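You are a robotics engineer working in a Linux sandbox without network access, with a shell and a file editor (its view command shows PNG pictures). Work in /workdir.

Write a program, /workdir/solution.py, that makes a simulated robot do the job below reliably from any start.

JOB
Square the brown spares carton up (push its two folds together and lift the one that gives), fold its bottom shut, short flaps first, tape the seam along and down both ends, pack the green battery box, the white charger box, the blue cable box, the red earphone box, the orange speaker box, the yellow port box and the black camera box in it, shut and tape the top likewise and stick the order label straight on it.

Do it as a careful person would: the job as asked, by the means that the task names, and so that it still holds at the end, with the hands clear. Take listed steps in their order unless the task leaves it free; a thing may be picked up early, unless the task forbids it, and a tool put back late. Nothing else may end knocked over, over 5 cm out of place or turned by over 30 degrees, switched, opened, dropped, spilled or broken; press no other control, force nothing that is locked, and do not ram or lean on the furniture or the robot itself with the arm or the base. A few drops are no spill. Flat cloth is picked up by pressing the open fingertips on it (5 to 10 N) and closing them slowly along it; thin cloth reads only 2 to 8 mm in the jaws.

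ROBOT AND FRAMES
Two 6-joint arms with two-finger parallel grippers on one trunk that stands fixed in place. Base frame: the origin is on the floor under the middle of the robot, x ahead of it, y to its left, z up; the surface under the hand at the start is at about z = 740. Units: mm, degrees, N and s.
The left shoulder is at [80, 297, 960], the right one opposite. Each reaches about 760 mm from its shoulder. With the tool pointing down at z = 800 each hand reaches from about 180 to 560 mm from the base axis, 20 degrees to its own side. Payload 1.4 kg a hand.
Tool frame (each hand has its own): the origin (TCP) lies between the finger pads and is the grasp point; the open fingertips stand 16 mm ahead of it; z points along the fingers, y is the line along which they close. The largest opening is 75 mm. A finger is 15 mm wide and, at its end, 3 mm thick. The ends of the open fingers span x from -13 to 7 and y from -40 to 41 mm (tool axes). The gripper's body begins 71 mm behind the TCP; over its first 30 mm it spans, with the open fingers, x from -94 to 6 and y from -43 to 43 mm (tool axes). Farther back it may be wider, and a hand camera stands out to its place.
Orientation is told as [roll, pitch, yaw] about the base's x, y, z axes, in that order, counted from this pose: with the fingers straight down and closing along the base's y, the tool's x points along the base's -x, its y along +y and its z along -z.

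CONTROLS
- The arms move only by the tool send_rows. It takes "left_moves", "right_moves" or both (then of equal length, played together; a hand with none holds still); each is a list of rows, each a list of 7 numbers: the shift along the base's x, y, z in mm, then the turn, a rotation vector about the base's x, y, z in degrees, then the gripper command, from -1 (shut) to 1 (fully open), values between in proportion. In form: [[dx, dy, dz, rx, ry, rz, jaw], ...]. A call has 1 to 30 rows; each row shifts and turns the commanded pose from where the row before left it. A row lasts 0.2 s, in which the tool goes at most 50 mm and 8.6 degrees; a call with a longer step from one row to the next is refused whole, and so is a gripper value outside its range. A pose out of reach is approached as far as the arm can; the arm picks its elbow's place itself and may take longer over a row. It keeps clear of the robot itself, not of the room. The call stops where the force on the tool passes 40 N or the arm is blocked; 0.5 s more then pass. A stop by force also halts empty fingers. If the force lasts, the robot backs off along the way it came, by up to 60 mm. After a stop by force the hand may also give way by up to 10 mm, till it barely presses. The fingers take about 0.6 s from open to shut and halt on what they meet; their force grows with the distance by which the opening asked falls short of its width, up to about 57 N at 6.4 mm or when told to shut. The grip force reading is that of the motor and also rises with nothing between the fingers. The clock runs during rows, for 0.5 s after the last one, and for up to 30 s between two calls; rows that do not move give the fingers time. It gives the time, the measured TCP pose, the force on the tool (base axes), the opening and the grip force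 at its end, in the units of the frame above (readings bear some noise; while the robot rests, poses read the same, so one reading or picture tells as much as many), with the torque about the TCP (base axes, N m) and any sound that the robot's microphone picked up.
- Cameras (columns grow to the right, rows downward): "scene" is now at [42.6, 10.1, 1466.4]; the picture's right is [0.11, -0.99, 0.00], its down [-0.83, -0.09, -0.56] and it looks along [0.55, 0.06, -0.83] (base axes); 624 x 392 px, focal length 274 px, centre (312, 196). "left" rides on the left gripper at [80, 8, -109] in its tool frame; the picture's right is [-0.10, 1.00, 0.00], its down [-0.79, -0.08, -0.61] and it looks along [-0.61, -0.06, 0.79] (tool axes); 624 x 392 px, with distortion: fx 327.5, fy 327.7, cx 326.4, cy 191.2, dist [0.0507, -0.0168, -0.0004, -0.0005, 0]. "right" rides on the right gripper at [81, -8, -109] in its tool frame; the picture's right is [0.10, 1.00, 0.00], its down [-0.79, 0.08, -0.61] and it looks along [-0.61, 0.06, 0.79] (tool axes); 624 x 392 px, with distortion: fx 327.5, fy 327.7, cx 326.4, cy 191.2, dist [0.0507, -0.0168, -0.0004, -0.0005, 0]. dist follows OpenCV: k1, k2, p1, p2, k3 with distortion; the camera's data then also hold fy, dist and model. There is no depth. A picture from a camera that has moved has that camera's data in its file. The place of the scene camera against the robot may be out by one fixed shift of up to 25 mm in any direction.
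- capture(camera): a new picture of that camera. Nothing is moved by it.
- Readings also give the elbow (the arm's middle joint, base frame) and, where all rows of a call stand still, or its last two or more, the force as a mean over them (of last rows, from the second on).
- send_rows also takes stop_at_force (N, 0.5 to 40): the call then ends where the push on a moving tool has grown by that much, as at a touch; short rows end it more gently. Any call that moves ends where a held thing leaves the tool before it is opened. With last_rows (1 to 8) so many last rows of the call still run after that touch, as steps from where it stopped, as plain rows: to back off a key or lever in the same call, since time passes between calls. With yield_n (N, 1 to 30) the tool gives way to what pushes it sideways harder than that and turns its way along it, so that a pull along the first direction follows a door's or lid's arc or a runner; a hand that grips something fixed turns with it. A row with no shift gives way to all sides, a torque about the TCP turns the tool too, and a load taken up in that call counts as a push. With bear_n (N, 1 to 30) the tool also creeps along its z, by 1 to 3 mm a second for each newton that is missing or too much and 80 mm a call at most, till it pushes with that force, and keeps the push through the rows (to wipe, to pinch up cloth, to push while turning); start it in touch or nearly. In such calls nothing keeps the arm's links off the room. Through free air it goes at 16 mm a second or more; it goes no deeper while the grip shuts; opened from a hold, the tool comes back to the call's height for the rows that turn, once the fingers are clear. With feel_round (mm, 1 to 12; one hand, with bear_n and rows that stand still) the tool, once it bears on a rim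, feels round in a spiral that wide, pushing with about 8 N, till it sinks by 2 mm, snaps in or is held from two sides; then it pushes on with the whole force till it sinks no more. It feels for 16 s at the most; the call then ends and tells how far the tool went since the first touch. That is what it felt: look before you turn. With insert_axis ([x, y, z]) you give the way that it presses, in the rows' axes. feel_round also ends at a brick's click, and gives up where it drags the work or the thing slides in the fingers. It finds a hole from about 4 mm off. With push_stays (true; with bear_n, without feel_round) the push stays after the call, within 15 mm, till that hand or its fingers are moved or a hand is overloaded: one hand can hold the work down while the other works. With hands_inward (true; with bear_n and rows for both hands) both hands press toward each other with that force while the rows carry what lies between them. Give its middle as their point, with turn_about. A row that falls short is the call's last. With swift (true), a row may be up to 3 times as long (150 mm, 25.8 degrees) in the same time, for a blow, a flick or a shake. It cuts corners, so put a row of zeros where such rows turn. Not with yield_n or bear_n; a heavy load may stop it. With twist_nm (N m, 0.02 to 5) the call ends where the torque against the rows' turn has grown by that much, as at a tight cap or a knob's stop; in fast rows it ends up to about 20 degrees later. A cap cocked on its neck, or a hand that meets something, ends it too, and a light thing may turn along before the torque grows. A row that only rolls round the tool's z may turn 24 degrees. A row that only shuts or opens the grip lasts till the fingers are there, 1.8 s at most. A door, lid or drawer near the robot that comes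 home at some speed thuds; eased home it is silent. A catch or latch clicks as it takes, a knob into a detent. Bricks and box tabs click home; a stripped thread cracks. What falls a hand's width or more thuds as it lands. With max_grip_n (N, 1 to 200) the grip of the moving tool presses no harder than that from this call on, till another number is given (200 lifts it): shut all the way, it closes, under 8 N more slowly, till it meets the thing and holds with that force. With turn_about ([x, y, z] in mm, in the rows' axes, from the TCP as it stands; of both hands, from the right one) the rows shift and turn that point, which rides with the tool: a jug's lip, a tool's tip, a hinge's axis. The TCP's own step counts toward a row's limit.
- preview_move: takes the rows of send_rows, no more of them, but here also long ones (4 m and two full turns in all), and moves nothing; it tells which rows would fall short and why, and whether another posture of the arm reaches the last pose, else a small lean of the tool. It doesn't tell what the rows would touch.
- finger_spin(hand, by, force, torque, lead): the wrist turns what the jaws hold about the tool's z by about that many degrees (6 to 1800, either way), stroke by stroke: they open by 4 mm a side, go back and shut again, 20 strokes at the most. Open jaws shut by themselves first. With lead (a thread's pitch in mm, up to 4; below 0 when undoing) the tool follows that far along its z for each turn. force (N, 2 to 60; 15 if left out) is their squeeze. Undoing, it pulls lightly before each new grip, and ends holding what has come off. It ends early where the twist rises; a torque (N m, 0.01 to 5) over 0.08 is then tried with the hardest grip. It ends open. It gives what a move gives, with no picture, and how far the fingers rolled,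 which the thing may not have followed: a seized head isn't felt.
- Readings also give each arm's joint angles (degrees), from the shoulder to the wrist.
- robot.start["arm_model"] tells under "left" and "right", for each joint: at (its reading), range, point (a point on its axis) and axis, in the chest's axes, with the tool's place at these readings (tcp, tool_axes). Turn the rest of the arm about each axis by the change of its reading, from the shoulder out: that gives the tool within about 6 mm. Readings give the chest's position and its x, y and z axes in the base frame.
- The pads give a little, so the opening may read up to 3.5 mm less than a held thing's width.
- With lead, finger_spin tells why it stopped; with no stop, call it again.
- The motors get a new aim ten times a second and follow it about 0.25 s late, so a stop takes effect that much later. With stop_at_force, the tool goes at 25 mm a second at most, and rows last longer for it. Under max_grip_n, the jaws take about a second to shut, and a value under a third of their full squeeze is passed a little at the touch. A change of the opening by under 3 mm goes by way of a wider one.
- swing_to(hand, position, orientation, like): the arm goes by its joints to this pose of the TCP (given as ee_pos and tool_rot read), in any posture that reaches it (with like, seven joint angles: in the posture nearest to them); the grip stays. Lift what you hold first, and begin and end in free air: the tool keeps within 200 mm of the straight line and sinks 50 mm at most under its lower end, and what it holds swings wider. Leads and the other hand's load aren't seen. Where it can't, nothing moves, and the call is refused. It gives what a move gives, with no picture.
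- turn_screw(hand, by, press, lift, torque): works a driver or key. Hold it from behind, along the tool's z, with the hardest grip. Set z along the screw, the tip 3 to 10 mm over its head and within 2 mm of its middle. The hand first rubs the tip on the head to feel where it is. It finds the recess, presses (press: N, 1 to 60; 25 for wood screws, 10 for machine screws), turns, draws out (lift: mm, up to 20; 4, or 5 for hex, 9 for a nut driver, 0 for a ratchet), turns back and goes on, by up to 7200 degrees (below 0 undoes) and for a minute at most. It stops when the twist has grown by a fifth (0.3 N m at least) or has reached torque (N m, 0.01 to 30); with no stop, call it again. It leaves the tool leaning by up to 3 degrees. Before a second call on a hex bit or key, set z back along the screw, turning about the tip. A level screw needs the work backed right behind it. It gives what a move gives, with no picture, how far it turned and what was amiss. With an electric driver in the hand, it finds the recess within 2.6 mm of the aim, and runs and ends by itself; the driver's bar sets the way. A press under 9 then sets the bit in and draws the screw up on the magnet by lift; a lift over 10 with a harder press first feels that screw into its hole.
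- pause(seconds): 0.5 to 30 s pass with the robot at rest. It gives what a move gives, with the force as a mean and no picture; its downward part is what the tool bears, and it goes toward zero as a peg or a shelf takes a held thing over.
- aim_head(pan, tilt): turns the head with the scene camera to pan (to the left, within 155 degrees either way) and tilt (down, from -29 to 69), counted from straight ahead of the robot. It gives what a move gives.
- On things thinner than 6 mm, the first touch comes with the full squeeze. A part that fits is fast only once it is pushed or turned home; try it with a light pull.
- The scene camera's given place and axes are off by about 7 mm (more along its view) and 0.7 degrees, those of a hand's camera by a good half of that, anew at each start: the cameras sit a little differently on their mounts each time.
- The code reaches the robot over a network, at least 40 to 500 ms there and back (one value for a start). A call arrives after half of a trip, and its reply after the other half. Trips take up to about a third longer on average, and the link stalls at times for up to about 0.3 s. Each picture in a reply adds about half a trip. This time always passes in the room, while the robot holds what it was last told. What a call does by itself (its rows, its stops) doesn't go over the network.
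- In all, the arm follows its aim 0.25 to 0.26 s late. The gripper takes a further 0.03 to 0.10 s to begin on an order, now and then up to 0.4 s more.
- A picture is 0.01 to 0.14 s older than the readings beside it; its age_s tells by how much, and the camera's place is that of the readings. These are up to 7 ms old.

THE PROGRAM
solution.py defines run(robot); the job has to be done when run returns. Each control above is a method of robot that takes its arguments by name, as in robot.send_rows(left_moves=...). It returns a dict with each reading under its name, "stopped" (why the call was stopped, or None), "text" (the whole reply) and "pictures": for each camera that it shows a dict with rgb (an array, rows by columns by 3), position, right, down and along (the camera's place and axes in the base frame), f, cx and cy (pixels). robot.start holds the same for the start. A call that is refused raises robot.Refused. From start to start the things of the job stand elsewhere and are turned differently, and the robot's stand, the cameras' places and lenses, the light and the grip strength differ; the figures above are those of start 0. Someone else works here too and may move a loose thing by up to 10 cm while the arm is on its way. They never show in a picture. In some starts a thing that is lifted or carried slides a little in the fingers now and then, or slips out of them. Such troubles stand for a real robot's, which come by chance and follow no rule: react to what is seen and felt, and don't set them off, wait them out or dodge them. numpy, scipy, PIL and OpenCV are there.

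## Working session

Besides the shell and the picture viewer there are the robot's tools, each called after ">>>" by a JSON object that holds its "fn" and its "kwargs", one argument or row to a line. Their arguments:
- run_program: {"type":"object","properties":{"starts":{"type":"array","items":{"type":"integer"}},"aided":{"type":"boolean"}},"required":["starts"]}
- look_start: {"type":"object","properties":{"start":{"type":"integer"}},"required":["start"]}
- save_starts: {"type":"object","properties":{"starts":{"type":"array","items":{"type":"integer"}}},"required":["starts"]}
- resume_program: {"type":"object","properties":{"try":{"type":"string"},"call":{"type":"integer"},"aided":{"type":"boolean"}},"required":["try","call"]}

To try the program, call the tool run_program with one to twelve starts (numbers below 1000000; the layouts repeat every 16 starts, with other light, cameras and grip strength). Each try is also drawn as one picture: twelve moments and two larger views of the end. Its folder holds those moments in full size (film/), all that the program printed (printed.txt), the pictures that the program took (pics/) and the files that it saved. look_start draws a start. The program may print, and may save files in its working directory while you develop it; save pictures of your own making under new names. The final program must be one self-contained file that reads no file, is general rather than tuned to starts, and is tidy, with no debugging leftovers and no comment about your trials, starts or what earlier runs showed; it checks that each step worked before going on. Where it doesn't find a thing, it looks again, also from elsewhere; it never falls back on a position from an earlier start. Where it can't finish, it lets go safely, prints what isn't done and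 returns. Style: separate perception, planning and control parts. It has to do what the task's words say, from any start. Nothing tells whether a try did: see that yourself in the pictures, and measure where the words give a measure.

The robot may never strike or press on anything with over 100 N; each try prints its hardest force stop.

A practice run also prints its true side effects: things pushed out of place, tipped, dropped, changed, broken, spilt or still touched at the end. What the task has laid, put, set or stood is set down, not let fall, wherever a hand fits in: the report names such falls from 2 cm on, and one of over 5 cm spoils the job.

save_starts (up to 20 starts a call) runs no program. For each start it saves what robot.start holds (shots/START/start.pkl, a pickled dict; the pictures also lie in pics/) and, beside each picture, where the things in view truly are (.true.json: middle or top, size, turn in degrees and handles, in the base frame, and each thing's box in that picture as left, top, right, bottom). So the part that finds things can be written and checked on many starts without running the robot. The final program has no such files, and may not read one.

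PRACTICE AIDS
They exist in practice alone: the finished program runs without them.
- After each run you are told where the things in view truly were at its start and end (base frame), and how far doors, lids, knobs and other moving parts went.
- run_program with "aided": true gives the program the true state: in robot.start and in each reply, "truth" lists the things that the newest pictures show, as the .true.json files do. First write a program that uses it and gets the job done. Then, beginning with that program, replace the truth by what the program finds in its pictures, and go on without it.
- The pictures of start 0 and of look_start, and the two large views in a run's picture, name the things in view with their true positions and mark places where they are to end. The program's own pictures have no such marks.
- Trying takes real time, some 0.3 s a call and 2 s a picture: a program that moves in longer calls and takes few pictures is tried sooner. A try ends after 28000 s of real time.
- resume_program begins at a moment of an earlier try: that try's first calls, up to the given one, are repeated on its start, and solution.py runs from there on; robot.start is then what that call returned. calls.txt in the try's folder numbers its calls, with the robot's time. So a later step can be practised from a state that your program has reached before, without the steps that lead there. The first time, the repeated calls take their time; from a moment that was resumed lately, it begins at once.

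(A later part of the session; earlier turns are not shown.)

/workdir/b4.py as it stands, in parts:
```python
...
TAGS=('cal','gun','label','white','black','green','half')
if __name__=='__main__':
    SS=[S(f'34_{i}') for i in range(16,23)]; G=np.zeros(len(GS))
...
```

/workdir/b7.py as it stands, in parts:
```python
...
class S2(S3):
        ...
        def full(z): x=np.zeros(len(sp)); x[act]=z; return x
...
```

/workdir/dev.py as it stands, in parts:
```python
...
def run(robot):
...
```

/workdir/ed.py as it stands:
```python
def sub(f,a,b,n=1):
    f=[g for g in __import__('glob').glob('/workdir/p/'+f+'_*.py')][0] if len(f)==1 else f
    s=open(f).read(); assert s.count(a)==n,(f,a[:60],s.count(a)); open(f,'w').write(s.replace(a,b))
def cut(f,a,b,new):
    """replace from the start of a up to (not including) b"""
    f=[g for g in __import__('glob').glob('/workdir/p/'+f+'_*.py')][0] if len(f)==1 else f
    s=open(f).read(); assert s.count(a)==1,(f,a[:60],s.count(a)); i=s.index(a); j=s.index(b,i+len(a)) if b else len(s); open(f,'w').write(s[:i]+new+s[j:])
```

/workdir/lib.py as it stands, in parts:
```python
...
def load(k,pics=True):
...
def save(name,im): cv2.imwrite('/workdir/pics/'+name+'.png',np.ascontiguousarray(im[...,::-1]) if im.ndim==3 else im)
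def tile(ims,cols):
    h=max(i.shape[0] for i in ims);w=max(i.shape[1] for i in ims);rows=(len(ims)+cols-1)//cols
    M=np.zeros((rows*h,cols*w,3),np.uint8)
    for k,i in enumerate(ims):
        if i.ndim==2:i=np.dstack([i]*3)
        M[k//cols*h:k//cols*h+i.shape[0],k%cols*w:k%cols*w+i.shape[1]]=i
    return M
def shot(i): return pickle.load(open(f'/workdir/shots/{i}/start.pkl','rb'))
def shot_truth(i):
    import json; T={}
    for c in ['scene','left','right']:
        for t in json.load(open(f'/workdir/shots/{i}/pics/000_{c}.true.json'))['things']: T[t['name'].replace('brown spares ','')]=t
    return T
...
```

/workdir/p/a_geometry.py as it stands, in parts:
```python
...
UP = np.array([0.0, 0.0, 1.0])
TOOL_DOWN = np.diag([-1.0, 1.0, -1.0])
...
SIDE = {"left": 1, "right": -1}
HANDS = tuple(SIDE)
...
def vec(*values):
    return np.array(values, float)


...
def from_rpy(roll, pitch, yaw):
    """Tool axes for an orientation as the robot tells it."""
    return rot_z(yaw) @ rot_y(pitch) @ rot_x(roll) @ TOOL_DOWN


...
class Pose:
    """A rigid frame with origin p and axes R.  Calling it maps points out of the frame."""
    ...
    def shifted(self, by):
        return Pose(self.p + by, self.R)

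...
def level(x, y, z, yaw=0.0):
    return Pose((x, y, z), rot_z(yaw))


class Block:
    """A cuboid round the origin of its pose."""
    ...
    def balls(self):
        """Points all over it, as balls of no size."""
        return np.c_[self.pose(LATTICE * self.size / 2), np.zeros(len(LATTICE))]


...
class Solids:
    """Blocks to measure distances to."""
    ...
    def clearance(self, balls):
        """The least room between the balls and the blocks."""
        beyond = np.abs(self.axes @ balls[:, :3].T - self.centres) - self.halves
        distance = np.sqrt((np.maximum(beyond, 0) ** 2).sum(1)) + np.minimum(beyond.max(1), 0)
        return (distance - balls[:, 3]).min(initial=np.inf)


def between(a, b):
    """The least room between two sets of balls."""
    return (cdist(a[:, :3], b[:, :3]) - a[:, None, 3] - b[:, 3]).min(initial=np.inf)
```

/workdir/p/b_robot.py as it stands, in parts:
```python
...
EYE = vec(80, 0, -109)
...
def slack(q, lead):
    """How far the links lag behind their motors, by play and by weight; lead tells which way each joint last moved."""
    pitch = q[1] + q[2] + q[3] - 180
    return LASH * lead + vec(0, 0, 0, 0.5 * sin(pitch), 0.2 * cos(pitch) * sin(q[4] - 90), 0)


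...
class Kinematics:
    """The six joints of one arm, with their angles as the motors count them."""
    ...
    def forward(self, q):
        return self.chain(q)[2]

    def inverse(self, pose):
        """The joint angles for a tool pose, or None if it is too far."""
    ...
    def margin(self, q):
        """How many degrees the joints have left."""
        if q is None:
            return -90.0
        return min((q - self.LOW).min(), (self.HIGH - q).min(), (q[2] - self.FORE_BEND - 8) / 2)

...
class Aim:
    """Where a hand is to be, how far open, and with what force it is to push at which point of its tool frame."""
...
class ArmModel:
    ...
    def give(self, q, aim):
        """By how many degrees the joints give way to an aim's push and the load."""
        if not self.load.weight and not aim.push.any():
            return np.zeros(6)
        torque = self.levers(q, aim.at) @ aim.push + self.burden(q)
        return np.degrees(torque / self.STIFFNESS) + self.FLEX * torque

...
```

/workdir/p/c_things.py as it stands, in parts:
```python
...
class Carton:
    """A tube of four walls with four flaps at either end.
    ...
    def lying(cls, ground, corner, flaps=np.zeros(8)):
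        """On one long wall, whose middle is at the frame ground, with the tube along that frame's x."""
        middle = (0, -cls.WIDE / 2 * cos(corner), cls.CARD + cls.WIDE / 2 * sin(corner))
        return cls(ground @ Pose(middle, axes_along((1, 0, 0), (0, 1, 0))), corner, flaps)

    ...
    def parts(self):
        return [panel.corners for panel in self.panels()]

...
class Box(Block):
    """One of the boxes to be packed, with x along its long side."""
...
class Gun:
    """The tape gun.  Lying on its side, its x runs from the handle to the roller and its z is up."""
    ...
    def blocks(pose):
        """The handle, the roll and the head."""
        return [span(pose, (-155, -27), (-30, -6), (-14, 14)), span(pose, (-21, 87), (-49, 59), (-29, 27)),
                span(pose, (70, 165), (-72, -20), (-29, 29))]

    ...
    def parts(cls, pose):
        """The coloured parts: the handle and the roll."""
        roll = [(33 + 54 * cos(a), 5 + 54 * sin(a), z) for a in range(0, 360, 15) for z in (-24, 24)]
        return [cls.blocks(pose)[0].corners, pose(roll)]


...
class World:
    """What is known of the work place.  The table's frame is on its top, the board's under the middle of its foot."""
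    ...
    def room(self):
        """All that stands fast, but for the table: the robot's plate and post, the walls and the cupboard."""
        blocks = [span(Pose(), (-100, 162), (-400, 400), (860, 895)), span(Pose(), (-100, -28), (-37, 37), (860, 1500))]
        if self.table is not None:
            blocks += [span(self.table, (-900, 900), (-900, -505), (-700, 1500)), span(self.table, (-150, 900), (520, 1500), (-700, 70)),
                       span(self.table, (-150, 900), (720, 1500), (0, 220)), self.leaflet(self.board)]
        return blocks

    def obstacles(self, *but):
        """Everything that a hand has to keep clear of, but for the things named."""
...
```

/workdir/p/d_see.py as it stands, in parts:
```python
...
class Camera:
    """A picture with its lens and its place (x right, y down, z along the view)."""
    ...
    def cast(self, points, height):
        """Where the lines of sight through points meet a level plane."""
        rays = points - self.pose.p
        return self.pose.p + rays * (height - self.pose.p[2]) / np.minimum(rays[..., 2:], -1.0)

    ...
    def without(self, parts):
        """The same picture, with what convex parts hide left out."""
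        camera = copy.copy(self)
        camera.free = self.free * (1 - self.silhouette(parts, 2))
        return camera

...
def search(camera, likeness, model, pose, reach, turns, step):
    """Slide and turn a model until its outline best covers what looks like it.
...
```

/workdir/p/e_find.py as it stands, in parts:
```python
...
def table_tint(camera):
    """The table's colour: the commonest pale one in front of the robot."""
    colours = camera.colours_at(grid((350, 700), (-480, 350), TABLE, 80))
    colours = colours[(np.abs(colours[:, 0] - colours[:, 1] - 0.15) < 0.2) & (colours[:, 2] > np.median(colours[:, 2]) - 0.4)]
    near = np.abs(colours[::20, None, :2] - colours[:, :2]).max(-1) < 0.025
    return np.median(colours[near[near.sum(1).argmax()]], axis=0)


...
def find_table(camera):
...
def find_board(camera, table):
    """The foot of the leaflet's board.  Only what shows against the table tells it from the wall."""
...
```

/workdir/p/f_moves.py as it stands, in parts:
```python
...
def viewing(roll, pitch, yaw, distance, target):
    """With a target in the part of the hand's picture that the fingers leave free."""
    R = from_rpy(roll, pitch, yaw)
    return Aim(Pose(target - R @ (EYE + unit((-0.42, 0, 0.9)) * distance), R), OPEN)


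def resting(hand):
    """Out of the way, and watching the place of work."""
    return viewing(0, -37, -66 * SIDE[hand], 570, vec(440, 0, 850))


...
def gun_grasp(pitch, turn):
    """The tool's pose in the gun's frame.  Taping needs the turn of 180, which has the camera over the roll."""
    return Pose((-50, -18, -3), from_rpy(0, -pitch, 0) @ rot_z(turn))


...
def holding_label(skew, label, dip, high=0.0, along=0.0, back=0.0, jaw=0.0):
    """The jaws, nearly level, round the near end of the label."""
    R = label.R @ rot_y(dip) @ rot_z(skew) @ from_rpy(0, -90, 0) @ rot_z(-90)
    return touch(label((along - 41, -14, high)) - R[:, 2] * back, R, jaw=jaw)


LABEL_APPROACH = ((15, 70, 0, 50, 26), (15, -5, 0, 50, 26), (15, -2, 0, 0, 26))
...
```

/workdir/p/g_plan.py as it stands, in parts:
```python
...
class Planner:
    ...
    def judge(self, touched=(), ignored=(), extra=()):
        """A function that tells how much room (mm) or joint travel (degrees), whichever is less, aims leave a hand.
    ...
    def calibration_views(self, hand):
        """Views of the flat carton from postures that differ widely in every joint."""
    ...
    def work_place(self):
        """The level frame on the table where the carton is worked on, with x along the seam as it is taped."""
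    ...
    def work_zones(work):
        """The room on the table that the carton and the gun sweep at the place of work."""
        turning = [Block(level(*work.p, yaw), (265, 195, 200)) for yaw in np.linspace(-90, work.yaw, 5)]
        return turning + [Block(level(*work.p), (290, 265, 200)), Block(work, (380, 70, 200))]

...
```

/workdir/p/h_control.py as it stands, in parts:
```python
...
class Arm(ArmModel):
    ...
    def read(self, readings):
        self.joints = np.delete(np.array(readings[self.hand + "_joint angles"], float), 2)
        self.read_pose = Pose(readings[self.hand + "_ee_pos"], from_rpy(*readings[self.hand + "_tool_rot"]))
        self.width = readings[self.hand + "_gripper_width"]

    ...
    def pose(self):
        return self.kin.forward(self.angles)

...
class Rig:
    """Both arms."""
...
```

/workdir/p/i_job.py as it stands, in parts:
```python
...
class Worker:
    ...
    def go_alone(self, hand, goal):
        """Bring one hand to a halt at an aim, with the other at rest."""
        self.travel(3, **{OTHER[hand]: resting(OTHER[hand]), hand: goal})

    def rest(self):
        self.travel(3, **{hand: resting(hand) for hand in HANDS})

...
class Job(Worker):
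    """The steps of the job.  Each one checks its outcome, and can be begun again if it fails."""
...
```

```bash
        if stuck is None or abs(wrap(stuck.yaw - self.world.carton.lid.yaw, 180)) > 8:
            raise Failed("the label does not lie straight on the carton")


def run(robot):
    Job(robot).run()
E
python3 - <<'E'
from ed import *
sub('f','HOLD_AT, STRADDLE = -50.0, 38.0\n','HOLD_AT = -50.0\n')
sub('f','''def steadying(''','''STRADDLE = ((19, 25, 6), (38, 25, 6), (38, 25, 6), (38, 0, 6), (38, 0, 9), (38, 0, 12))


def steadying(''')
sub('f','LABEL_LEAVE = ','LABEL_DABS = ((20, 0), (-2, 0), (-24, 0), (-46, 0), (-46, -25), (-46, 25), (46, 25), (46, -25))\nLABEL_LEAVE = ')
sub('f','Aim(box.pose @ grasp, box_width(box, grasp))','Aim(box.pose @ grasp, box_width(box, grasp) + 8)')
sub('f','aim.shifted(UP * 40), aim.shifted(UP * 10), aim]','aim.shifted(UP * 40), aim]')
sub('c','LYING, WEIGHT = 29.0, 4.1','LYING, HANDLE, WEIGHT = 29.0, 24.0, 4.1')
E
cat > dev.py <<'E'

# ---------------------------------------------------------------- dev only
import pickle, traceback, signal, time, os
np.set_printoptions(precision=1,suppress=True,linewidth=200)
class Watchdog(BaseException): pass
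class Enough(BaseException): pass
D={'t0':time.time(),'gauge':np.zeros(3),'T':{},'n':globals().get('N0',0),'job':None,'f':None,'out':None,'time':0}
def _dog():
    def bite(*a): raise Watchdog('cpu')
    try: signal.signal(signal.SIGPROF,bite); signal.setitimer(signal.ITIMER_PROF,90,5)
    except ValueError: pass
    if time.time()-D['t0']>LIMIT: raise Watchdog('real time')
def freeze(o):
    if isinstance(o,dict): return {k:freeze(v) for k,v in o.items() if k not in('robot','planner')}
    if isinstance(o,(list,tuple)): return type(o)(freeze(v) for v in o)
    if type(o).__name__ in globals() and hasattr(o,'__dict__'): return {'__c':type(o).__name__,'__d':freeze(o.__dict__)}
    return o
def thaw(o):
    if isinstance(o,dict):
        if '__c' in o: x=object.__new__(globals()[o['__c']]); x.__dict__.update(thaw(o['__d'])); return x
        return {k:thaw(v) for k,v in o.items()}
    if isinstance(o,(list,tuple)): return type(o)(thaw(v) for v in o)
    return o
def revive(state,robot):
    job=thaw(state); job.rig.robot=robot; job.arms=job.rig.arms; job.planner=Planner(job.world,job.arms); return job
def _put(name,kw,r):
    if D['f']: pickle.dump((D['n'],name,kw,r),D['f']); D['f'].flush()
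KNOWN=('time_s','left_','right_','chest','head pan','left joints','right joints','stops so far')
class Logged:
    def __init__(s,robot): s._r=robot; s.start=robot.start; s.Refused=robot.Refused; s._log('start',{},robot.start)
    def _log(s,name,kw,r):
        d=dict(r); d['pictures']={c:dict(p,rgb=cv2.imencode('.png',p['rgb'])[1]) for c,p in r.get('pictures',{}).items()}; _put(name,kw,d)
        D['time']=r.get('time_s',D['time'])
        if name not in('capture','start'):
            D['T']={}; extra=[l for l in r['text'].split('\n') if not l.startswith(KNOWN)]
            if extra: say('!!',' | '.join(extra)[:260],loud=any('heard: rip' not in e and 'heard: snap' not in e for e in extra))
        else:
            for t in r.get('truth') or []: D['T'][t['name'].replace('brown spares ','')]=t
    def __getattr__(s,name):
        fn=getattr(s._r,name)
        def call(**kw):
            D['n']+=1; _dog(); r=fn(**kw); s._log(name,kw,r); return r
        return call
def say(*a,loud=False):
    line='#%d %ds '%(D['n'],D['time'])+' '.join(a)
    if D['out']: D['out'].write(line+'\n'); D['out'].flush()
    if loud or not D['out']: print(line)
def true_carton(T):
    P=[];N=[]
    for n,t in T.items():
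        w=n.split()
        if w[0]!='carton' or n in('carton inside','carton leaflet'): continue
        if len(w)==1: N.append(('front',0)); P.append(t['centre'])
        elif w[2]=='wall': N.append((w[1],0)); P.append(t['centre'])
        else: N.append((w[1],(1 if w[2]=='top' else -1)*(50.5 if w[1] in('front','back') else 47))); P.append(t['pivot'])
    if len(P)<3: return None
    a=np.mean([180-T[n]['now'] if 'back' in n else T[n]['now'] for n in ('carton back wall','carton left wall','carton right wall') if n in T] or [90])
    e=vec(-cos(a),sin(a),0); m=vec(sin(a),cos(a),0)
    W={'front':-85*e-[0,1.75,0],'back':85*e+[0,1.75,0],'left':[120,0,0]+1.75*m,'right':[-120,0,0]-1.75*m}
    M=np.array([W[w]+[0,0,z] for w,z in N]); P=np.array(P,float)
    R=Rotation.align_vectors(P-P.mean(0),M-M.mean(0))[0].as_matrix()
    c=Carton(Pose(P.mean(0)-R@M.mean(0),R),a)
    c.named=' '.join(''.join(w[0] for w in n.split()[1:3])+'%.0f'%t['now'] for n,t in sorted(T.items(),key=lambda e:e[0].split()[::-1]) if n.endswith('flap') and abs(t['now'])>2.5)
    return c
def _err(P,name,per,dy):
    t=[t for n,t in D['T'].items() if n.startswith(name[0]) and n.endswith(name[1])]
    return '(e%d,%d,%d/%d)'%(*np.round(P.p-D['gauge']-t[0]['centre']),round(wrap(P.yaw-t[0]['yaw']-dy,per)))+('TILT%d'%t[0]['tilt'] if t[0].get('tilt',0)>4 else '') if t else '(?)'
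def fmt(o,tag=''):
    if isinstance(o,str):
        if o in HANDS and tag not in('choose','route') and D['job']: a=D['job'].arms[o]; return '%s(miss%s F%s w%.1f)'%(o[0].upper(),fmt(a.miss),a.push(),a.width)
        return o
    if isinstance(o,Box): return o.name[:3]+'%d,%d'%tuple(o.pose.p[:2])+_err(o.pose,(o.name,' box'),180,90)
    if isinstance(o,Carton):
        t=true_carton(D['T']); s='%s h%d Z%s a%d f%s'%(fmt(o.pose.p),o.lid.yaw,fmt(o.pose.R[:,2]),o.corner,fmt(o.flaps[o.upper]))
        return s+(' TRUE e%s r%s a%d %s'%(fmt(o.pose.p-D['gauge']-t.pose.p),fmt(to_rotvec(o.pose.R@t.pose.R.T)),t.corner,t.named) if t else '')
    if isinstance(o,Pose): return '%s/%d'%(fmt(o.p),o.yaw)+(_err(o,('red','gun'),360,0) if tag=='gun' else _err(o,('order','label'),180,90) if tag=='label' else '')
    if isinstance(o,Calibration):
        g,tb,_,E=o.unpack(o.x); t=true_carton(D['T'])
        if t: D['gauge']=(Carton.lying(g,2.2).pose.p-t.pose.p)*[1,1,0]
        return 'gauge%s table%s '%(fmt(D['gauge']),fmt(tb.p))+' '.join('%s%s'%(E[h].offset,fmt(E[h].shift)) for h in HANDS)
    if isinstance(o,np.ndarray): return '['+','.join('%d'%round(v) for v in o.ravel())+']'
    if isinstance(o,(list,tuple)): return '('+' '.join(fmt(v,tag) for v in o)+')'
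    if isinstance(o,(float,np.floating)): return '%.2f'%o if abs(o)<2 else '%.0f'%o
    return str(o)
def trace(tag,*a):
    if tag=='step':
        job,i,name=a; D['job']=job
        if i<FIRST or i in SKIP: return True
        _put('state',{'step':i,'job':freeze(job),'gauge':D['gauge']},{})
        if i>LAST: raise Enough()
        say('== %d'%i,name,'(real %d cpu %d)'%(time.time()-D['t0'],time.process_time())); return False
    if tag=='stroke':
        lid=a[0]; A=D['job'].arms
        say(tag,a[1],*['%s%s F%s'%(h[0],fmt(lid.inv()(A[h].pose(A[h].aim.at))),lid.R.T@A[h].push()) for h in HANDS[::-1]]); tag=a[1]
    else: say(tag,*[fmt(o,tag) for o in a],loud=tag in('failed',))
    if tag in SNAP and D['job']:
        for c in SNAP[tag]: D['job'].look(c)
        t=true_carton(D['T'])
        if t: say('   snap %s h%d Z%s a%d %s'%(fmt(t.pose.p+D['gauge']),t.lid.yaw,fmt(t.pose.R[:,2]*57),t.corner,t.named))
_look=Worker.look
def look(self,name):
    c=_look(self,name); _put('camera',{'name':name,'pose':freeze(c.pose),'tint':c.tint,'free':cv2.imencode('.png',np.uint8(c.free))[1]},{}); return c
Worker.look=look
def run(robot):
    D['f']=open('log.pkl','wb'); D['out']=open('trace.txt','w'); D['t0']=time.time(); _dog(); robot=Logged(robot)
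    if 'STATE' in globals(): S=pickle.loads(STATE); job=revive(S['job'],robot); D['gauge']=S['gauge']
    else: job=Job(robot)
    try: job.run()
    except Enough:
        if 'after' in globals(): after(job)
    except BaseException: say(traceback.format_exc()[-900:],loud=True)
    say('end real %d cpu %d'%(time.time()-D['t0'],time.process_time()),loud=True)
E
cat > mk.py <<'E'
# mk.py final | mk.py [last=N] [from=RUN:STEP] [snap=tag:cam+cam,...] [extra=file] [skip=a,b]
import sys,glob,re,pickle,os
from lib import load
A=dict(a.split('=',1) if '=' in a else (a,1) for a in sys.argv[1:])
s=''.join(open(f).read() for f in sorted(glob.glob('/workdir/p/[a-z]_*.py')))
if 'final' in A:
    s=''.join(l for l in s.splitlines(True) if not re.search(r'(?<![\w.])trace\(',l))
else:
    first=0
    if 'from' in A:
        run,first=A['from'].split(':'); first=int(first)
        n,kw=[(n,kw) for n,fn,kw,r in load(run,False) if fn=='state' and kw['step']==first][0]
        s+='\nN0=%d\nSTATE=%r\n'%(n,pickle.dumps(kw)); print('resume at call',n)
    snap={k:v.split('+') for k,v in (e.split(':') for e in A['snap'].split(','))} if 'snap' in A else {}
    s+='\nFIRST=%d;LAST=%s;SNAP=%r;SKIP=(%s);LIMIT=%s\n'%(first,A.get('last',99),snap,A.get('skip','-1')+',',A.get('limit',3600))+open('/workdir/dev.py').read()
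    if 'extra' in A: s+=open(A['extra']).read()
compile(s,'solution.py','exec'); open('/workdir/solution.py','w').write(s); os.system('date')
E
sed -i 's/        trace = np.trace(other.R @ self.R.T)\n//' p/a_geometry.py
cat > x1.py <<'E'
def after(job):
    job.rest()
    for hand in HANDS:
        a=job.arms[hand]; trace('before',hand)
        job.rig.take(job.rig.robot.send_rows(**{hand+'_moves':[[6,5,-8,2,0,1,1]]})); trace('off',hand)
        job.rig.adrift.add(hand); job.rig.anchor(hand); trace('anchored',hand)
        job.rig.move(rest=3,**{hand:[a.aim.shifted(vec(30,-20,-30)),a.aim.shifted(vec(60,-50*SIDE[hand],-80))]}); trace('moved',hand)
E
python3 mk.py last=1 extra=x1.py
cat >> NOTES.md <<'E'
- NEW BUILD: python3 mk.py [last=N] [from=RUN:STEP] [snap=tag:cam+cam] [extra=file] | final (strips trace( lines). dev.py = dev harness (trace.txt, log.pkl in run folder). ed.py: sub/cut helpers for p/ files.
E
```

```text
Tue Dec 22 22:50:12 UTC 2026
```

>>> {"fn": "run_program", "kwargs": {
  "starts": [8,9],
  "aided": true
}}

```text
start 8: the program ran to its end; ended at 3 s after 2 calls; force stops 0; side effects: none; picture: runs/035_start8/film.png
truly, at the start (base frame, mm): brown spares carton middle [387.0, 98.0, 742.0], turned -89.0 degrees; green battery box middle [584.0, 106.0, 749.0], turned -150.0 degrees; brown spares carton inside top [342.0, 97.0, 828.0], turned -89.0 degrees; white charger box middle [265.0, 300.0, 757.0], turned -74.0 degrees; blue cable box middle [436.0, 268.0, 752.0], turned -98.0 degrees; red earphone box middle [364.0, 380.0, 754.0], turned -163.0 degrees; orange speaker box middle [585.0, 222.0, 753.0], turned 178.0 degrees; yellow port box middle [310.0, -267.0, 750.0], turned -60.0 degrees; black camera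 box middle [575.0, 364.0, 751.0], turned 25.0 degrees; order label middle [651.0, -319.0, 815.0], turned -134.0 degrees; brown spares carton back bottom flap middle [295.0, -73.0, 752.0], turned to 0.0 degrees (shut 90.0, open 0.0); brown spares carton front bottom flap middle [293.0, 96.0, 742.0], turned to 0.0 degrees (shut 90.0, open 0.0); brown spares carton back wall middle [389.0, -72.0, 752.0], turned to 178.0 degrees (shut 90.0, open 0.0); brown spares carton left bottom flap middle [296.0, 132.0, 749.0], turned to 0.0 degrees (shut 90.0, open 0.0); brown spares carton left wall middle [386.0, 133.0, 749.0], turned to 2.0 degrees (shut 90.0, open 0.0); brown spares carton back top flap middle [482.0, -71.0, 752.0], turned to 0.0 degrees (shut 90.0, open 0.0)
truly, at the end (base frame, mm): brown spares carton middle [387.0, 98.0, 742.0], turned -89.0 degrees; green battery box middle [584.0, 106.0, 749.0], turned -150.0 degrees; brown spares carton inside top [342.0, 97.0, 828.0], turned -89.0 degrees; white charger box middle [265.0, 300.0, 757.0], turned -74.0 degrees; blue cable box middle [436.0, 268.0, 752.0], turned -98.0 degrees; red earphone box middle [364.0, 380.0, 754.0], turned -163.0 degrees; orange speaker box middle [585.0, 222.0, 753.0], turned 178.0 degrees; yellow port box middle [310.0, -267.0, 750.0], turned -60.0 degrees; black camera box middle [575.0, 364.0, 751.0], turned 25.0 degrees; order label middle [651.0, -319.0, 815.0], turned -134.0 degrees; brown spares carton back bottom flap middle [295.0, -73.0, 752.0], turned to 0.0 degrees (shut 90.0, open 0.0); brown spares carton back wall middle [389.0, -72.0, 752.0], turned to 178.0 degrees (shut 90.0, open 0.0); brown spares carton front bottom flap middle [293.0, 96.0, 742.0], turned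 to 0.0 degrees (shut 90.0, open 0.0); brown spares carton left bottom flap middle [296.0, 132.0, 749.0], turned to 0.0 degrees (shut 90.0, open 0.0); brown spares carton back top flap middle [482.0, -71.0, 752.0], turned to 0.0 degrees (shut 90.0, open 0.0); brown spares carton left wall middle [386.0, 133.0, 749.0], turned to 2.0 degrees (shut 90.0, open 0.0)
truly, parts that move: brown spares carton back bottom flap turns from 90 (shut) to 0 (open) degrees: 0 at the start, 0 to 0 on the way, 0 at the end; brown spares carton front bottom flap turns from 90 (shut) to 0 (open) degrees: 0 at the start, 0 to 0 on the way, 0 at the end; brown spares carton back wall turns from 90 (shut) to 0 (open) degrees: 178 at the start, 178 to 178 on the way, 178 at the end; brown spares carton left bottom flap turns from 90 (shut) to 0 (open) degrees: 0 at the start, 0 to 0 on the way, 0 at the end; brown spares carton left wall turns from 90 (shut) to 0 (open) degrees: 2 at the start, 2 to 2 on the way, 2 at the end; brown spares carton back top flap turns from 90 (shut) to 0 (open) degrees: 0 at the start, 0 to 0 on the way, 0 at the end
#0 0s failed the left hand cannot reach [ 288.  342. 1079.]
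Stopped, as the left hand cannot reach [ 288.  342. 1079.]. Not done: calibrate the arms and cameras; find the things; clear the place of work; square the carton up; stand the carton bottom up; fold the short flaps of the bottom; turn the bottom's seam to the gun; lay the tape gun ready; shut and tape the bottom; stand the carton upright; pack the green box; pack the blue box; pack the red box; pack the white box; pack the yellow box; pack the orange box; pack the black box; fold the short flaps of the top; turn the top's seam to the gun; lay the tape gun ready; shut and tape the top; stick the label on; put the tape gun back.
#2 2s end real 1 cpu 0

start 9: the program ran to its end; ended at 3 s after 2 calls; force stops 0; side effects: none; picture: runs/035_start9/film.png
truly, at the start (base frame, mm): brown spares carton middle [514.0, -56.0, 742.0], turned -88.0 degrees; green battery box middle [501.0, 157.0, 749.0], turned -89.0 degrees; brown spares carton inside top [470.0, -58.0, 828.0], turned -88.0 degrees; white charger box middle [382.0, 141.0, 757.0], turned -61.0 degrees; blue cable box middle [596.0, 129.0, 752.0], turned 21.0 degrees; red earphone box middle [398.0, 241.0, 754.0], turned -26.0 degrees; orange speaker box middle [646.0, 226.0, 753.0], turned -30.0 degrees; yellow port box middle [400.0, -434.0, 750.0], turned -97.0 degrees; black camera box middle [512.0, 246.0, 751.0], turned -87.0 degrees; brown spares carton front bottom flap middle [421.0, -60.0, 742.0], turned to 0.0 degrees (shut 90.0, open 0.0); brown spares carton back bottom flap middle [428.0, -230.0, 752.0], turned to 0.0 degrees (shut 90.0, open 0.0); brown spares carton left bottom flap middle [423.0, -25.0, 749.0], turned to 0.0 degrees (shut 90.0, open 0.0);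 open hand-over box middle [610.0, 450.0, 782.0], turned 0.0 degrees; brown spares carton left wall middle [513.0, -21.0, 749.0], turned to 2.0 degrees (shut 90.0, open 0.0); brown spares carton back wall middle [522.0, -226.0, 752.0], turned to 178.0 degrees (shut 90.0, open 0.0); brown spares carton left top flap middle [603.0, -17.0, 749.0], turned to 0.0 degrees (shut 90.0, open 0.0)
truly, at the end (base frame, mm): brown spares carton middle [514.0, -56.0, 742.0], turned -88.0 degrees; green battery box middle [501.0, 157.0, 749.0], turned -89.0 degrees; brown spares carton inside top [470.0, -58.0, 828.0], turned -88.0 degrees; white charger box middle [382.0, 141.0, 757.0], turned -61.0 degrees; blue cable box middle [596.0, 129.0, 752.0], turned 21.0 degrees; red earphone box middle [398.0, 241.0, 754.0], turned -26.0 degrees; orange speaker box middle [646.0, 226.0, 753.0], turned -30.0 degrees; yellow port box middle [400.0, -434.0, 750.0], turned -97.0 degrees; black camera box middle [512.0, 246.0, 751.0], turned -87.0 degrees; order label middle [767.0, -439.0, 815.0], turned -137.0 degrees; brown spares carton back bottom flap middle [428.0, -230.0, 752.0], turned to 0.0 degrees (shut 90.0, open 0.0); brown spares carton front bottom flap middle [421.0, -60.0, 742.0], turned to 0.0 degrees (shut 90.0, open 0.0); brown spares carton left bottom flap middle [423.0, -25.0, 749.0], turned to 0.0 degrees (shut 90.0, open 0.0); brown spares carton back wall middle [522.0, -226.0, 752.0], turned to 178.0 degrees (shut 90.0, open 0.0); open hand-over box middle [610.0, 450.0, 782.0], turned 0.0 degrees; brown spares carton left wall middle [513.0, -21.0, 749.0], turned to 2.0 degrees (shut 90.0, open 0.0)
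truly, parts that move: brown spares carton front bottom flap turns from 90 (shut) to 0 (open) degrees: 0 at the start, 0 to 0 on the way, 0 at the end; brown spares carton back bottom flap turns from 90 (shut) to 0 (open) degrees: 0 at the start, 0 to 0 on the way, 0 at the end; brown spares carton left bottom flap turns from 90 (shut) to 0 (open) degrees: 0 at the start, 0 to 0 on the way, 0 at the end; brown spares carton left wall turns from 90 (shut) to 0 (open) degrees: 2 at the start, 2 to 2 on the way, 2 at the end; brown spares carton back wall turns from 90 (shut) to 0 (open) degrees: 178 at the start, 178 to 178 on the way, 178 at the end; brown spares carton left top flap turns from 90 (shut) to 0 (open) degrees: 0 at the start, 0 to 0 on the way, 0 at the end; screws drawer slides from 0 (shut) to 110 (open) mm: -0 at the start, -0 to -0 on the way, -0 at the end
#0 0s failed the left hand cannot reach [ 288.  342. 1079.]
Stopped, as the left hand cannot reach [ 288.  342. 1079.]. Not done: calibrate the arms and cameras; find the things; clear the place of work; square the carton up; stand the carton bottom up; fold the short flaps of the bottom; turn the bottom's seam to the gun; lay the tape gun ready; shut and tape the bottom; stand the carton upright; pack the green box; pack the blue box; pack the red box; pack the white box; pack the yellow box; pack the orange box; pack the black box; fold the short flaps of the top; turn the top's seam to the gun; lay the tape gun ready; shut and tape the top; stick the label on; put the tape gun back.
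#2 2s end real 1 cpu 0
```

```bash
cd /workdir; cat >> plib.py <<'E'
def trace(*a): pass
E
cat > c3.py <<'E'
from plib import *
K=Kinematics('left'); res=[]
sc=Camera(shot(0)['pictures']['scene'])
for r in range(-60,1,5):
  for p in range(-50,1,5):
    for y in range(-90,1,10):
      a=viewing(r,p,y,560,vec(440,0,850)); e=a.pose(EYE); q=K.inverse(a.pose); m=K.margin(q)
      if m>15 and 1080<e[2]<1200 and 200<e[0]<330:
        b=K.balls(q,75); sh=sc.cast(b[:,:3],740); res.append((round(m),r,p,y,e.round(),a.pose.p.round(),q.round(),(b[:,1]+b[:,3]).max().round(),sh[:,1].min().round()))
for r in sorted([r for r in res if r[7]<490],key=lambda r:-r[8])[:8]: print(*r)
L={}
for i in range(16):
    s=shot(i); T=shot_truth(i); c=Camera(s['pictures']['scene'])
    c=c.without([p for h in HANDS for p in Kinematics(h).parts(np.delete(s[h+'_joint angles'],2),75)]); c.tint=table_tint(c); t=find_table(c)
    tb=level(round((t.p[0]-25)/50)*50+25,round((t.p[1]+35)/50)*50-35,740); b=find_board(c,tb)
    print(i,t.p.round(),tb.p,(b.p-tb.p).round(),round(b.yaw),T.get('order label',{}).get('centre'))
    L[i]=dict(table=tb.p,board=(*b.p,b.yaw),T=T)
pickle.dump(L,open('layouts.pkl','wb'))
E
OMP_NUM_THREADS=1 timeout 300 python3 c3.py
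```

```text
0 [624.  40. 740.] [625.  15. 740.] [102. -29.   0.] -10 [728.0, -385.0, 815.0]
1 [635. -10. 740.] [625.  15. 740.] [145. -62.   0.] -1 [728.0, -431.0, 815.0]
2 [616. 100. 740.] [625. 115. 740.] [  79. -118.    0.] -19 [737.0, -326.0, 815.0]
3 [590. -65. 740.] [575. -85. 740.] [ 95. -78.   0.] 1 [682.0, -482.0, 815.0]
4 [544.  10. 740.] [525.  15. 740.] [ 77. -64.   0.] -12 [635.0, -394.0, 815.0]
5 [514. -65. 740.] [525. -85. 740.] [125.  86.   0.] -2 [642.0, -343.0, 815.0]
6 [514. -15. 740.] [525. -35. 740.] [64. 73.  0.] -16 [645.0, -331.0, 815.0]
7 [672. -79. 740.] [675. -85. 740.] [118. -26.   0.] -1 None
8 [516.  90. 740.] [525.  65. 740.] [84. -1.  0.] -20 [651.0, -319.0, 815.0]
9 [ 624. -182.  740.] [ 625. -185.  740.] [ 37. 126.   0.] 2 None
10 [519.  74. 740.] [525.  65. 740.] [159. -39.   0.] 0 [671.0, -288.0, 815.0]
11 [518. 100. 740.] [525. 115. 740.] [54.  4.  0.] -1 [659.0, -309.0, 815.0]
12 [ 527. -128.  740.] [ 525. -135.  740.] [129.  41.   0.] 5 [641.0, -430.0, 815.0]
13 [613. -31. 740.] [625. -35. 740.] [ 89. -44.   0.] -2 [749.0, -395.0, 815.0]
14 [546. -91. 740.] [525. -85. 740.] [144.  29.   0.] -2 [663.0, -357.0, 815.0]
15 [513. -15. 740.] [525. -35. 740.] [125.  28.   0.] -13 [748.0, -350.0, 815.0]
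```

```bash
cd /workdir; cat > c3.py <<'E'
from plib import *
K=Kinematics('left'); res=[]
sc=Camera(shot(0)['pictures']['scene'])
for r in range(-70,1,5):
  for p in range(-50,21,5):
    for y in range(-90,21,10):
      a=viewing(r,p,y,550,vec(440,0,850)); e=a.pose(EYE); q=K.inverse(a.pose); m=K.margin(q)
      if m>12 and 1060<e[2]<1200 and 180<e[0]<330:
        b=K.balls(q,75); sh=sc.cast(b[:,:3],740); res.append((round(m),r,p,y,e.round(),a.pose.p.round(),q.round(),(b[:,1]+b[:,3]).max().round(),sh[:,1].min().round()))
for r in sorted([r for r in res if r[8]>450],key=lambda r:r[7])[:12]: print(*r)
L={}
for i in range(16):
    T=shot_truth(i)
    if i==7: T['order label']=dict(centre=[779,-470,815],yaw=-135)
    if i==9: T['order label']=dict(centre=[767,-439,815],yaw=-137)
    l=T['order label']['centre']; c=T['carton']['centre']; t=vec(l[0]-120,(l[1]+270+c[1]-118)/2)
    tb=level(round((t[0]-25)/50)*50+25,round((t[1]+35)/50)*50-35,740); print(i,tb.p[:2],end=' ')
    L[i]=dict(table=tb.p,board=(*(tb.p+(105,55,0)),-3),T=T)
pickle.dump(L,open('layouts.pkl','wb'))
E
OMP_NUM_THREADS=1 timeout 300 python3 c3.py
```

```text
0 [625. -85.] 1 [ 625. -135.] 2 [625. -35.] 3 [ 575. -185.] 4 [ 525. -135.] 5 [525. -85.] 6 [525. -35.] 7 [ 675. -185.] 8 [525. -35.] 9 [ 625. -185.] 10 [575. -35.] 11 [525. -35.] 12 [ 525. -135.] 13 [ 625. -135.] 14 [525. -85.] 15 [625. -85.] 
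```

```bash
cd /workdir; cat > c4.py <<'E'
from plib import *
K=Kinematics('left'); res=[]
sc=Camera(shot(0)['pictures']['scene'])
for r in range(-70,1,5):
  for p in range(-60,21,5):
    for y in range(-90,21,10):
      a=viewing(r,p,y,550,vec(440,0,850)); e=a.pose(EYE); q=K.inverse(a.pose); m=K.margin(q)
      if m>10 and 1020<e[2]<1250 and 180<e[0]<400:
        b=K.balls(q,75); sh=sc.cast(b[:,:3],740); res.append((round(m),r,p,y,e.round(),a.pose.p.round(),q.round(),(b[:,1]+b[:,3]).max().round(),sh[:,1].min().round()))
print(len(res))
for lim in (470,500,530,560):
  for r in sorted([r for r in res if r[7]<lim],key=lambda r:-r[8])[:3]: print(*r)
E
OMP_NUM_THREADS=1 timeout 300 python3 c4.py
```

```text
0
```

```bash
cd /workdir; python3 - <<'E'
from plib import *
K=Kinematics('left'); s=shot(0)
print(K.inverse(Pose(s['left_ee_pos'],from_rpy(*s['left_tool_rot']))),s['left_joint angles'])
print(K.inverse(resting('left').pose)); a=viewing(-45,-10,0,550,vec(440,0,850)); print(a.pose(EYE),K.inverse(a.pose),K.margin(K.inverse(a.pose)))
E
grep -n "def inverse" -A24 p/b_robot.py
```

```text
[  9.9   4.8 100.5  74.5  90.7   9.5] [9.9, 4.8, 0.0, 100.5, 74.5, 90.7, 9.5]
[-26.6  -6.1  89.1  98.9  53.  -93.2]
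[ 149.7  352.4 1156.7] [-24.4  -4.3  92.8 106.   46.  -34.4] -18.044989966881758
81:    def inverse(self, pose):
82-        """The joint angles for a tool pose, or None if it is too far."""
83-        knuckle = pose.p - pose.R @ self.TCP - self.base
84-        heading = atan2(knuckle[1], knuckle[0])
85-        M = rot_z(-heading) @ pose.R @ TOOL_DOWN
86-        pitch = atan2(M[0, 2], M[2, 2])
87-        swing = atan2(-M[1, 2], math.hypot(M[0, 2], M[2, 2]))
88-        out = math.hypot(knuckle[0], knuckle[1]) - 20 + self.WRIST * sin(pitch)
89-        up = knuckle[2] + self.WRIST * cos(pitch)
90-        bend = (out ** 2 + up ** 2 - self.UPPER ** 2 - self.FORE ** 2) / (2 * self.UPPER * self.FORE)
91-        if abs(bend) > 1:
92-            return None
93-        bend = math.degrees(math.acos(bend))
94-        shoulder = atan2(out, up) - atan2(self.FORE * sin(bend), self.UPPER + self.FORE * cos(bend))
95-        elbow = bend + self.FORE_BEND
96-        return vec(-self.side * heading, shoulder, elbow, wrap(pitch + 180 - shoulder - elbow),
97-                   90 + self.side * swing, self.side * atan2(M[1, 0], M[1, 1])) - self.offset
98-
99-    def margin(self, q):
100-        """How many degrees the joints have left."""
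101-        if q is None:
102-            return -90.0
103-        return min((q - self.LOW).min(), (self.HIGH - q).min(), (q[2] - self.FORE_BEND - 8) / 2)
104-
105-    def balls(self, q, jaw):
```

```bash
cd /workdir; sed -i 's/range(-70,1,5)/range(-30,61,5)/; s/range(-90,21,10)/range(-140,1,10)/; s/180<e\[0\]<400/180<e[0]<450/' c4.py; OMP_NUM_THREADS=1 timeout 300 python3 c4.py
```

```text
21
14 40 0 -120 [ 279.  362. 1232.] [ 300.  257. 1148.] [  12.  -32.   99.   74.   79. -104.] 385.0 516.0
10 40 -15 -110 [ 250.  414. 1159.] [ 282.  297. 1099.] [ -12.  -37.  111.   75.   60. -108.] 437.0 506.0
10 45 0 -120 [ 251.  378. 1202.] [ 278.  270. 1125.] [   6.  -43.  112.   69.   73. -108.] 401.0 504.0
14 40 0 -120 [ 279.  362. 1232.] [ 300.  257. 1148.] [  12.  -32.   99.   74.   79. -104.] 385.0 516.0
10 40 -15 -110 [ 250.  414. 1159.] [ 282.  297. 1099.] [ -12.  -37.  111.   75.   60. -108.] 437.0 506.0
10 45 0 -120 [ 251.  378. 1202.] [ 278.  270. 1125.] [   6.  -43.  112.   69.   73. -108.] 401.0 504.0
14 40 0 -120 [ 279.  362. 1232.] [ 300.  257. 1148.] [  12.  -32.   99.   74.   79. -104.] 385.0 516.0
10 40 -15 -110 [ 250.  414. 1159.] [ 282.  297. 1099.] [ -12.  -37.  111.   75.   60. -108.] 437.0 506.0
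10 45 0 -120 [ 251.  378. 1202.] [ 278.  270. 1125.] [   6.  -43.  112.   69.   73. -108.] 401.0 504.0
14 40 0 -120 [ 279.  362. 1232.] [ 300.  257. 1148.] [  12.  -32.   99.   74.   79. -104.] 385.0 516.0
10 40 -15 -110 [ 250.  414. 1159.] [ 282.  297. 1099.] [ -12.  -37.  111.   75.   60. -108.] 437.0 506.0
10 45 0 -120 [ 251.  378. 1202.] [ 278.  270. 1125.] [   6.  -43.  112.   69.   73. -108.] 401.0 504.0
```

```bash
cd /workdir; python3 - <<'E'
from ed import *
sub('f','viewing(0, -37, -66 * SIDE[hand], 570, vec(440, 0, 850))','viewing(38 * SIDE[hand], -16, -107 * SIDE[hand], 545, vec(440, 0, 850))')
E
cat > fake.py <<'E'
# dry run with a kinematic fake robot and perfect perception: fake.py layouts [grep pattern]
import sys,io,re,contextlib
from plib import *
FIRST=0;LAST=99;SNAP={};SKIP=();LIMIT=1e5
exec(open('/workdir/dev.py').read())
LAY=pickle.load(open('/workdir/layouts.pkl','rb'))
class Fake:
    Refused=RuntimeError
    def __init__(s,i): s.start=shot(i); s.t=0; s.job=None; s.grip={h:0 for h in HANDS}; s.w={h:75 for h in HANDS}; s.pics=0
    def reply(s):
        r=dict(stopped=None,text='',heard='rip snap'); D['n']+=1; D['time']=s.t
        for h,a in s.job.arms.items():
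            q=a.wanted+slack(a.wanted,a.lead); P=a.nominal.forward(q)
            r.update({h+'_joint angles':np.insert(q,2,0),h+'_ee_pos':P.p,h+'_tool_rot':Rotation.from_matrix(P.R@TOOL_DOWN).as_euler('xyz',degrees=True),h+'_gripper_width':max(s.w[h],s.grip[h])})
        return r
    def send_rows(s,**k):
        for h in HANDS:
            if h+'_moves' in k: n=len(k[h+'_moves']); s.w[h]=(k[h+'_moves'][-1][6]+1)*37.5
        s.t+=n*.2+.8; return s.reply()
    def pause(s,seconds): s.t+=seconds; return s.reply()
class Pic:
    def without(s,*a): return s
def find_carton(c,g,r): return g[0]
def find_box(c,b,r): return 1.0,b
def find_gun(c,g,*a): return g
def find_label(c,l,*a): return l
def tape_share(*a): return 1.0
def find_board(c,t): return D['job'].world.board
_play=Rig.play
def play(self,tracks,**o):
    worst=(99,);lim=(99,)
    for k in range(0,len(list(tracks.values())[0]),2):
        B={}
        for h,a in self.arms.items():
            aim=tracks[h][k] if h in tracks else a.aim; q=a.kin.inverse(aim.pose)
            if q is None: return _play(self,tracks,**o)
            q=q+a.give(q,aim); B[h]=a.kin.balls(q,aim.jaw)
            if h in tracks: lim=min(lim,(a.kin.margin(q),h,fmt(q)),(Solids(World().room()).clearance(B[h])-5,h,'body'))
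        worst=min(worst,(between(*B.values()),k))
    if worst[0]<12: say('WARN arms %.0f'%worst[0])
    if lim[0]<0: say('WARN limit %.0f %s %s'%lim)
    _play(self,tracks,**o)
Rig.play=play
class Dry(Job):
    def look(s,name): s.rig.robot.pics+=1; return Pic()
    def calibrate(s):
        L=s.L; T=L['T']; W=s.world; c=T['carton']; s.rest()
        W.carton=Carton.lying(level(*c['centre'][:2],740,c['yaw']+90),2.2); W.table=level(*L['table']); W.board=level(*L['board'])
        for h in HANDS:
            V=s.planner.calibration_views(h); trace('views',len(V))
            for v in V: s.go_alone(h,v)
        W.gun=level(*W.table.p+(-127,-275,29),3); l=T['order label']; W.feeder=level(*l['centre'],l['yaw']+90)
        W.boxes={n.split()[0]:Box(n.split()[0],level(*t['centre'],t['yaw']+90)) for n,t in T.items() if n.split()[0] in Box.SIZES and n.endswith('box')}
    seek_gun=seek_label=lambda s:s.rest()
    def seek_boxes(s,n): pass
    def take(s,hand,way,width,*a): s.rig.robot.grip[hand]=width; Job.take(s,hand,way,width,*a)
    def put(s,hand,way): Job.put(s,hand,way); s.rig.robot.grip[hand]=1
    def attempt(s,step): step()
def dry(i):
    r=Fake(i); r.grip['left']=1; j=r.job=Dry(r); j.L=LAY[i]; D['n']=0; t=time.process_time(); o=io.StringIO()
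    with contextlib.redirect_stdout(o):
        try: j.run()
        except Exception: print('CRASH',traceback.format_exc().replace('\n','\nCRASH'))
    return o.getvalue()+'END %d: %ds %d calls %d pics cpu %d\n'%(i,r.t,D['n'],r.pics,time.process_time()-t)
if __name__=='__main__':
    from multiprocessing import Pool
    I=range(16) if sys.argv[1]=='all' else [int(i) for i in sys.argv[1].split(',')]
    for i,o in zip(I,Pool(2).imap(dry,I)):
        open('/tmp/dry%d.txt'%i,'w').write(o); step=''
        for l in o.split('\n'):
            if '== ' in l: step=l.split('== ')[1].split()[0]
            if re.search('CRASH|END|Stopped|'+(sys.argv[2] if len(sys.argv)>2 else '.'),l): print('%d:%s'%(i,step),re.sub(r'^#\d+ ','',l.split('Not done')[0])[:200])
E
OMP_NUM_THREADS=1 timeout 300 python3 fake.py 8 'choose|WARN|route|views|work|parking|squaring|staging|label|== '
```

```text
8: 5s views 6
8: 34s views 6
8: CRASH Traceback (most recent call last):
8: CRASH  File "/workdir/fake.py", line 62, in dry
8: CRASH    try: j.run()
8: CRASH         ~~~~~^^
8: CRASH  File "/workdir/p/i_job.py", line 246, in run
8: CRASH    self.attempt(step)
8: CRASH    ~~~~~~~~~~~~^^^^^^
8: CRASH  File "/workdir/fake.py", line 58, in attempt
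8: CRASH    def attempt(s,step): step()
8: CRASH                         ~~~~^^
8: CRASH  File "/workdir/p/i_job.py", line 269, in survey
8: CRASH    self.world.board = find_board(self.look("scene"), self.world.table)
8: CRASH                       ~~~~~~~~~~^^^^^^^^^^^^^^^^^^^^^^^^^^^^^^^^^^^^^^
8: CRASH  File "/workdir/p/e_find.py", line 70, in find_board
8: CRASH    paper = like_paper(camera) * camera.silhouette([World.top(table).corners])
8: CRASH            ~~~~~~~~~~^^^^^^^^
8: CRASH  File "/workdir/p/d_see.py", line 102, in like_paper
8: CRASH    red, blue, bright = cv2.split(camera.colour)
8: CRASH                                  ^^^^^^^^^^^^^
8: CRASHAttributeError: 'Pic' object has no attribute 'colour'
8: CRASH
8: END 8: 66s 16 calls 1 pics cpu 0
```

```bash
cd /workdir; sed -i "s/^from plib import \*/exec(open('\/workdir\/plib.py').read())/" fake.py; OMP_NUM_THREADS=1 timeout 300 python3 fake.py 8 'choose|WARN|route|views|work|parking|squaring|staging|label'
```

```text
8:0 5s views 6
8:0 34s views 6
8:1 66s work [420,-20,740] -23 9
8:1 66s parking [380,-350,769] 80 -21
8:1 Stopped, as there is no room to lay the gun ready. 
8:1 END 8: 66s 16 calls 1 pics cpu 0
```

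```bash
cd /workdir; cat > top.py <<'E'
def topview(W,extra=(),balls=(),s=0.6):
    im=np.full((int(900*s),int(1300*s),3),255,np.uint8)
    px=lambda p:np.int32(np.c_[(600-p[:,1])*s,(950-p[:,0])*s])
    for col,bl in (((0,0,0),W.obstacles()),((255,0,0),extra)):
        for b in bl: cv2.polylines(im,[cv2.convexHull(px(b.corners))],True,col,1)
    for n,b in W.boxes.items(): cv2.putText(im,n[:3],tuple(px(b.pose.p[None])[0]+(-10,4)),0,.35,(0,0,255))
    for B in balls:
        for b,u in zip(B,px(B)): cv2.circle(im,tuple(u),max(int(b[3]*s),1),(0,160,0) if b[2]-b[3]>800 else (255,0,255),1)
    return im
def world(i):
    r=Fake(i); j=r.job=Dry(r); j.L=LAY[i]; D['job']=j
    with contextlib.redirect_stdout(io.StringIO()): j.calibrate()
    return j
E
cat > c5.py <<'E'
__name__='x'; exec(open('fake.py').read()); exec(open('top.py').read())
ims=[]
for i in (8,7,3,2):
    j=world(i); P=j.planner; W=j.world; w=P.work_place(); g=level(430,W.gun.p[1]-50,769,70)
    e=P.judge(ignored=['gun','carton',*Box.SIZES],extra=[Block(w,(250,180,540))])
    print([round(e('right',[Aim((g@gun_grasp(p,t)).shifted(UP*h),48)])) for p,t in((20,180),(5,180),(32,0),(20,0),(10,0)) for h in (0,90)])
    K=j.arms['right'].kin
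    ims.append(topview(W,P.work_zones(w)+Gun.blocks(g),[K.balls(K.inverse(p),30) for p in (holding_label(30,W.feeder,*LABEL_APPROACH[1]).pose,g@gun_grasp(32,0)) if K.inverse(p) is not None],.5))
save('o',tile(ims,2))
E
OMP_NUM_THREADS=1 timeout 300 python3 c5.py
```

```text
#15 62s work [420,-20,740] -23 9
[-27, -27, 13, 13, -16, -16, -2, -2, 14, 14]
#30 64s work [490,-70,740] -28 11
[-38, -38, 2, 2, -16, -16, -2, -2, 13, 13]
#45 63s work [420,-70,740] -38 8
[-38, -38, 2, 2, -16, -16, -2, -2, 13, 13]
#60 64s work [440,-20,740] -28 11
[-27, -27, 13, 13, -16, -16, -2, -2, 14, 14]
```

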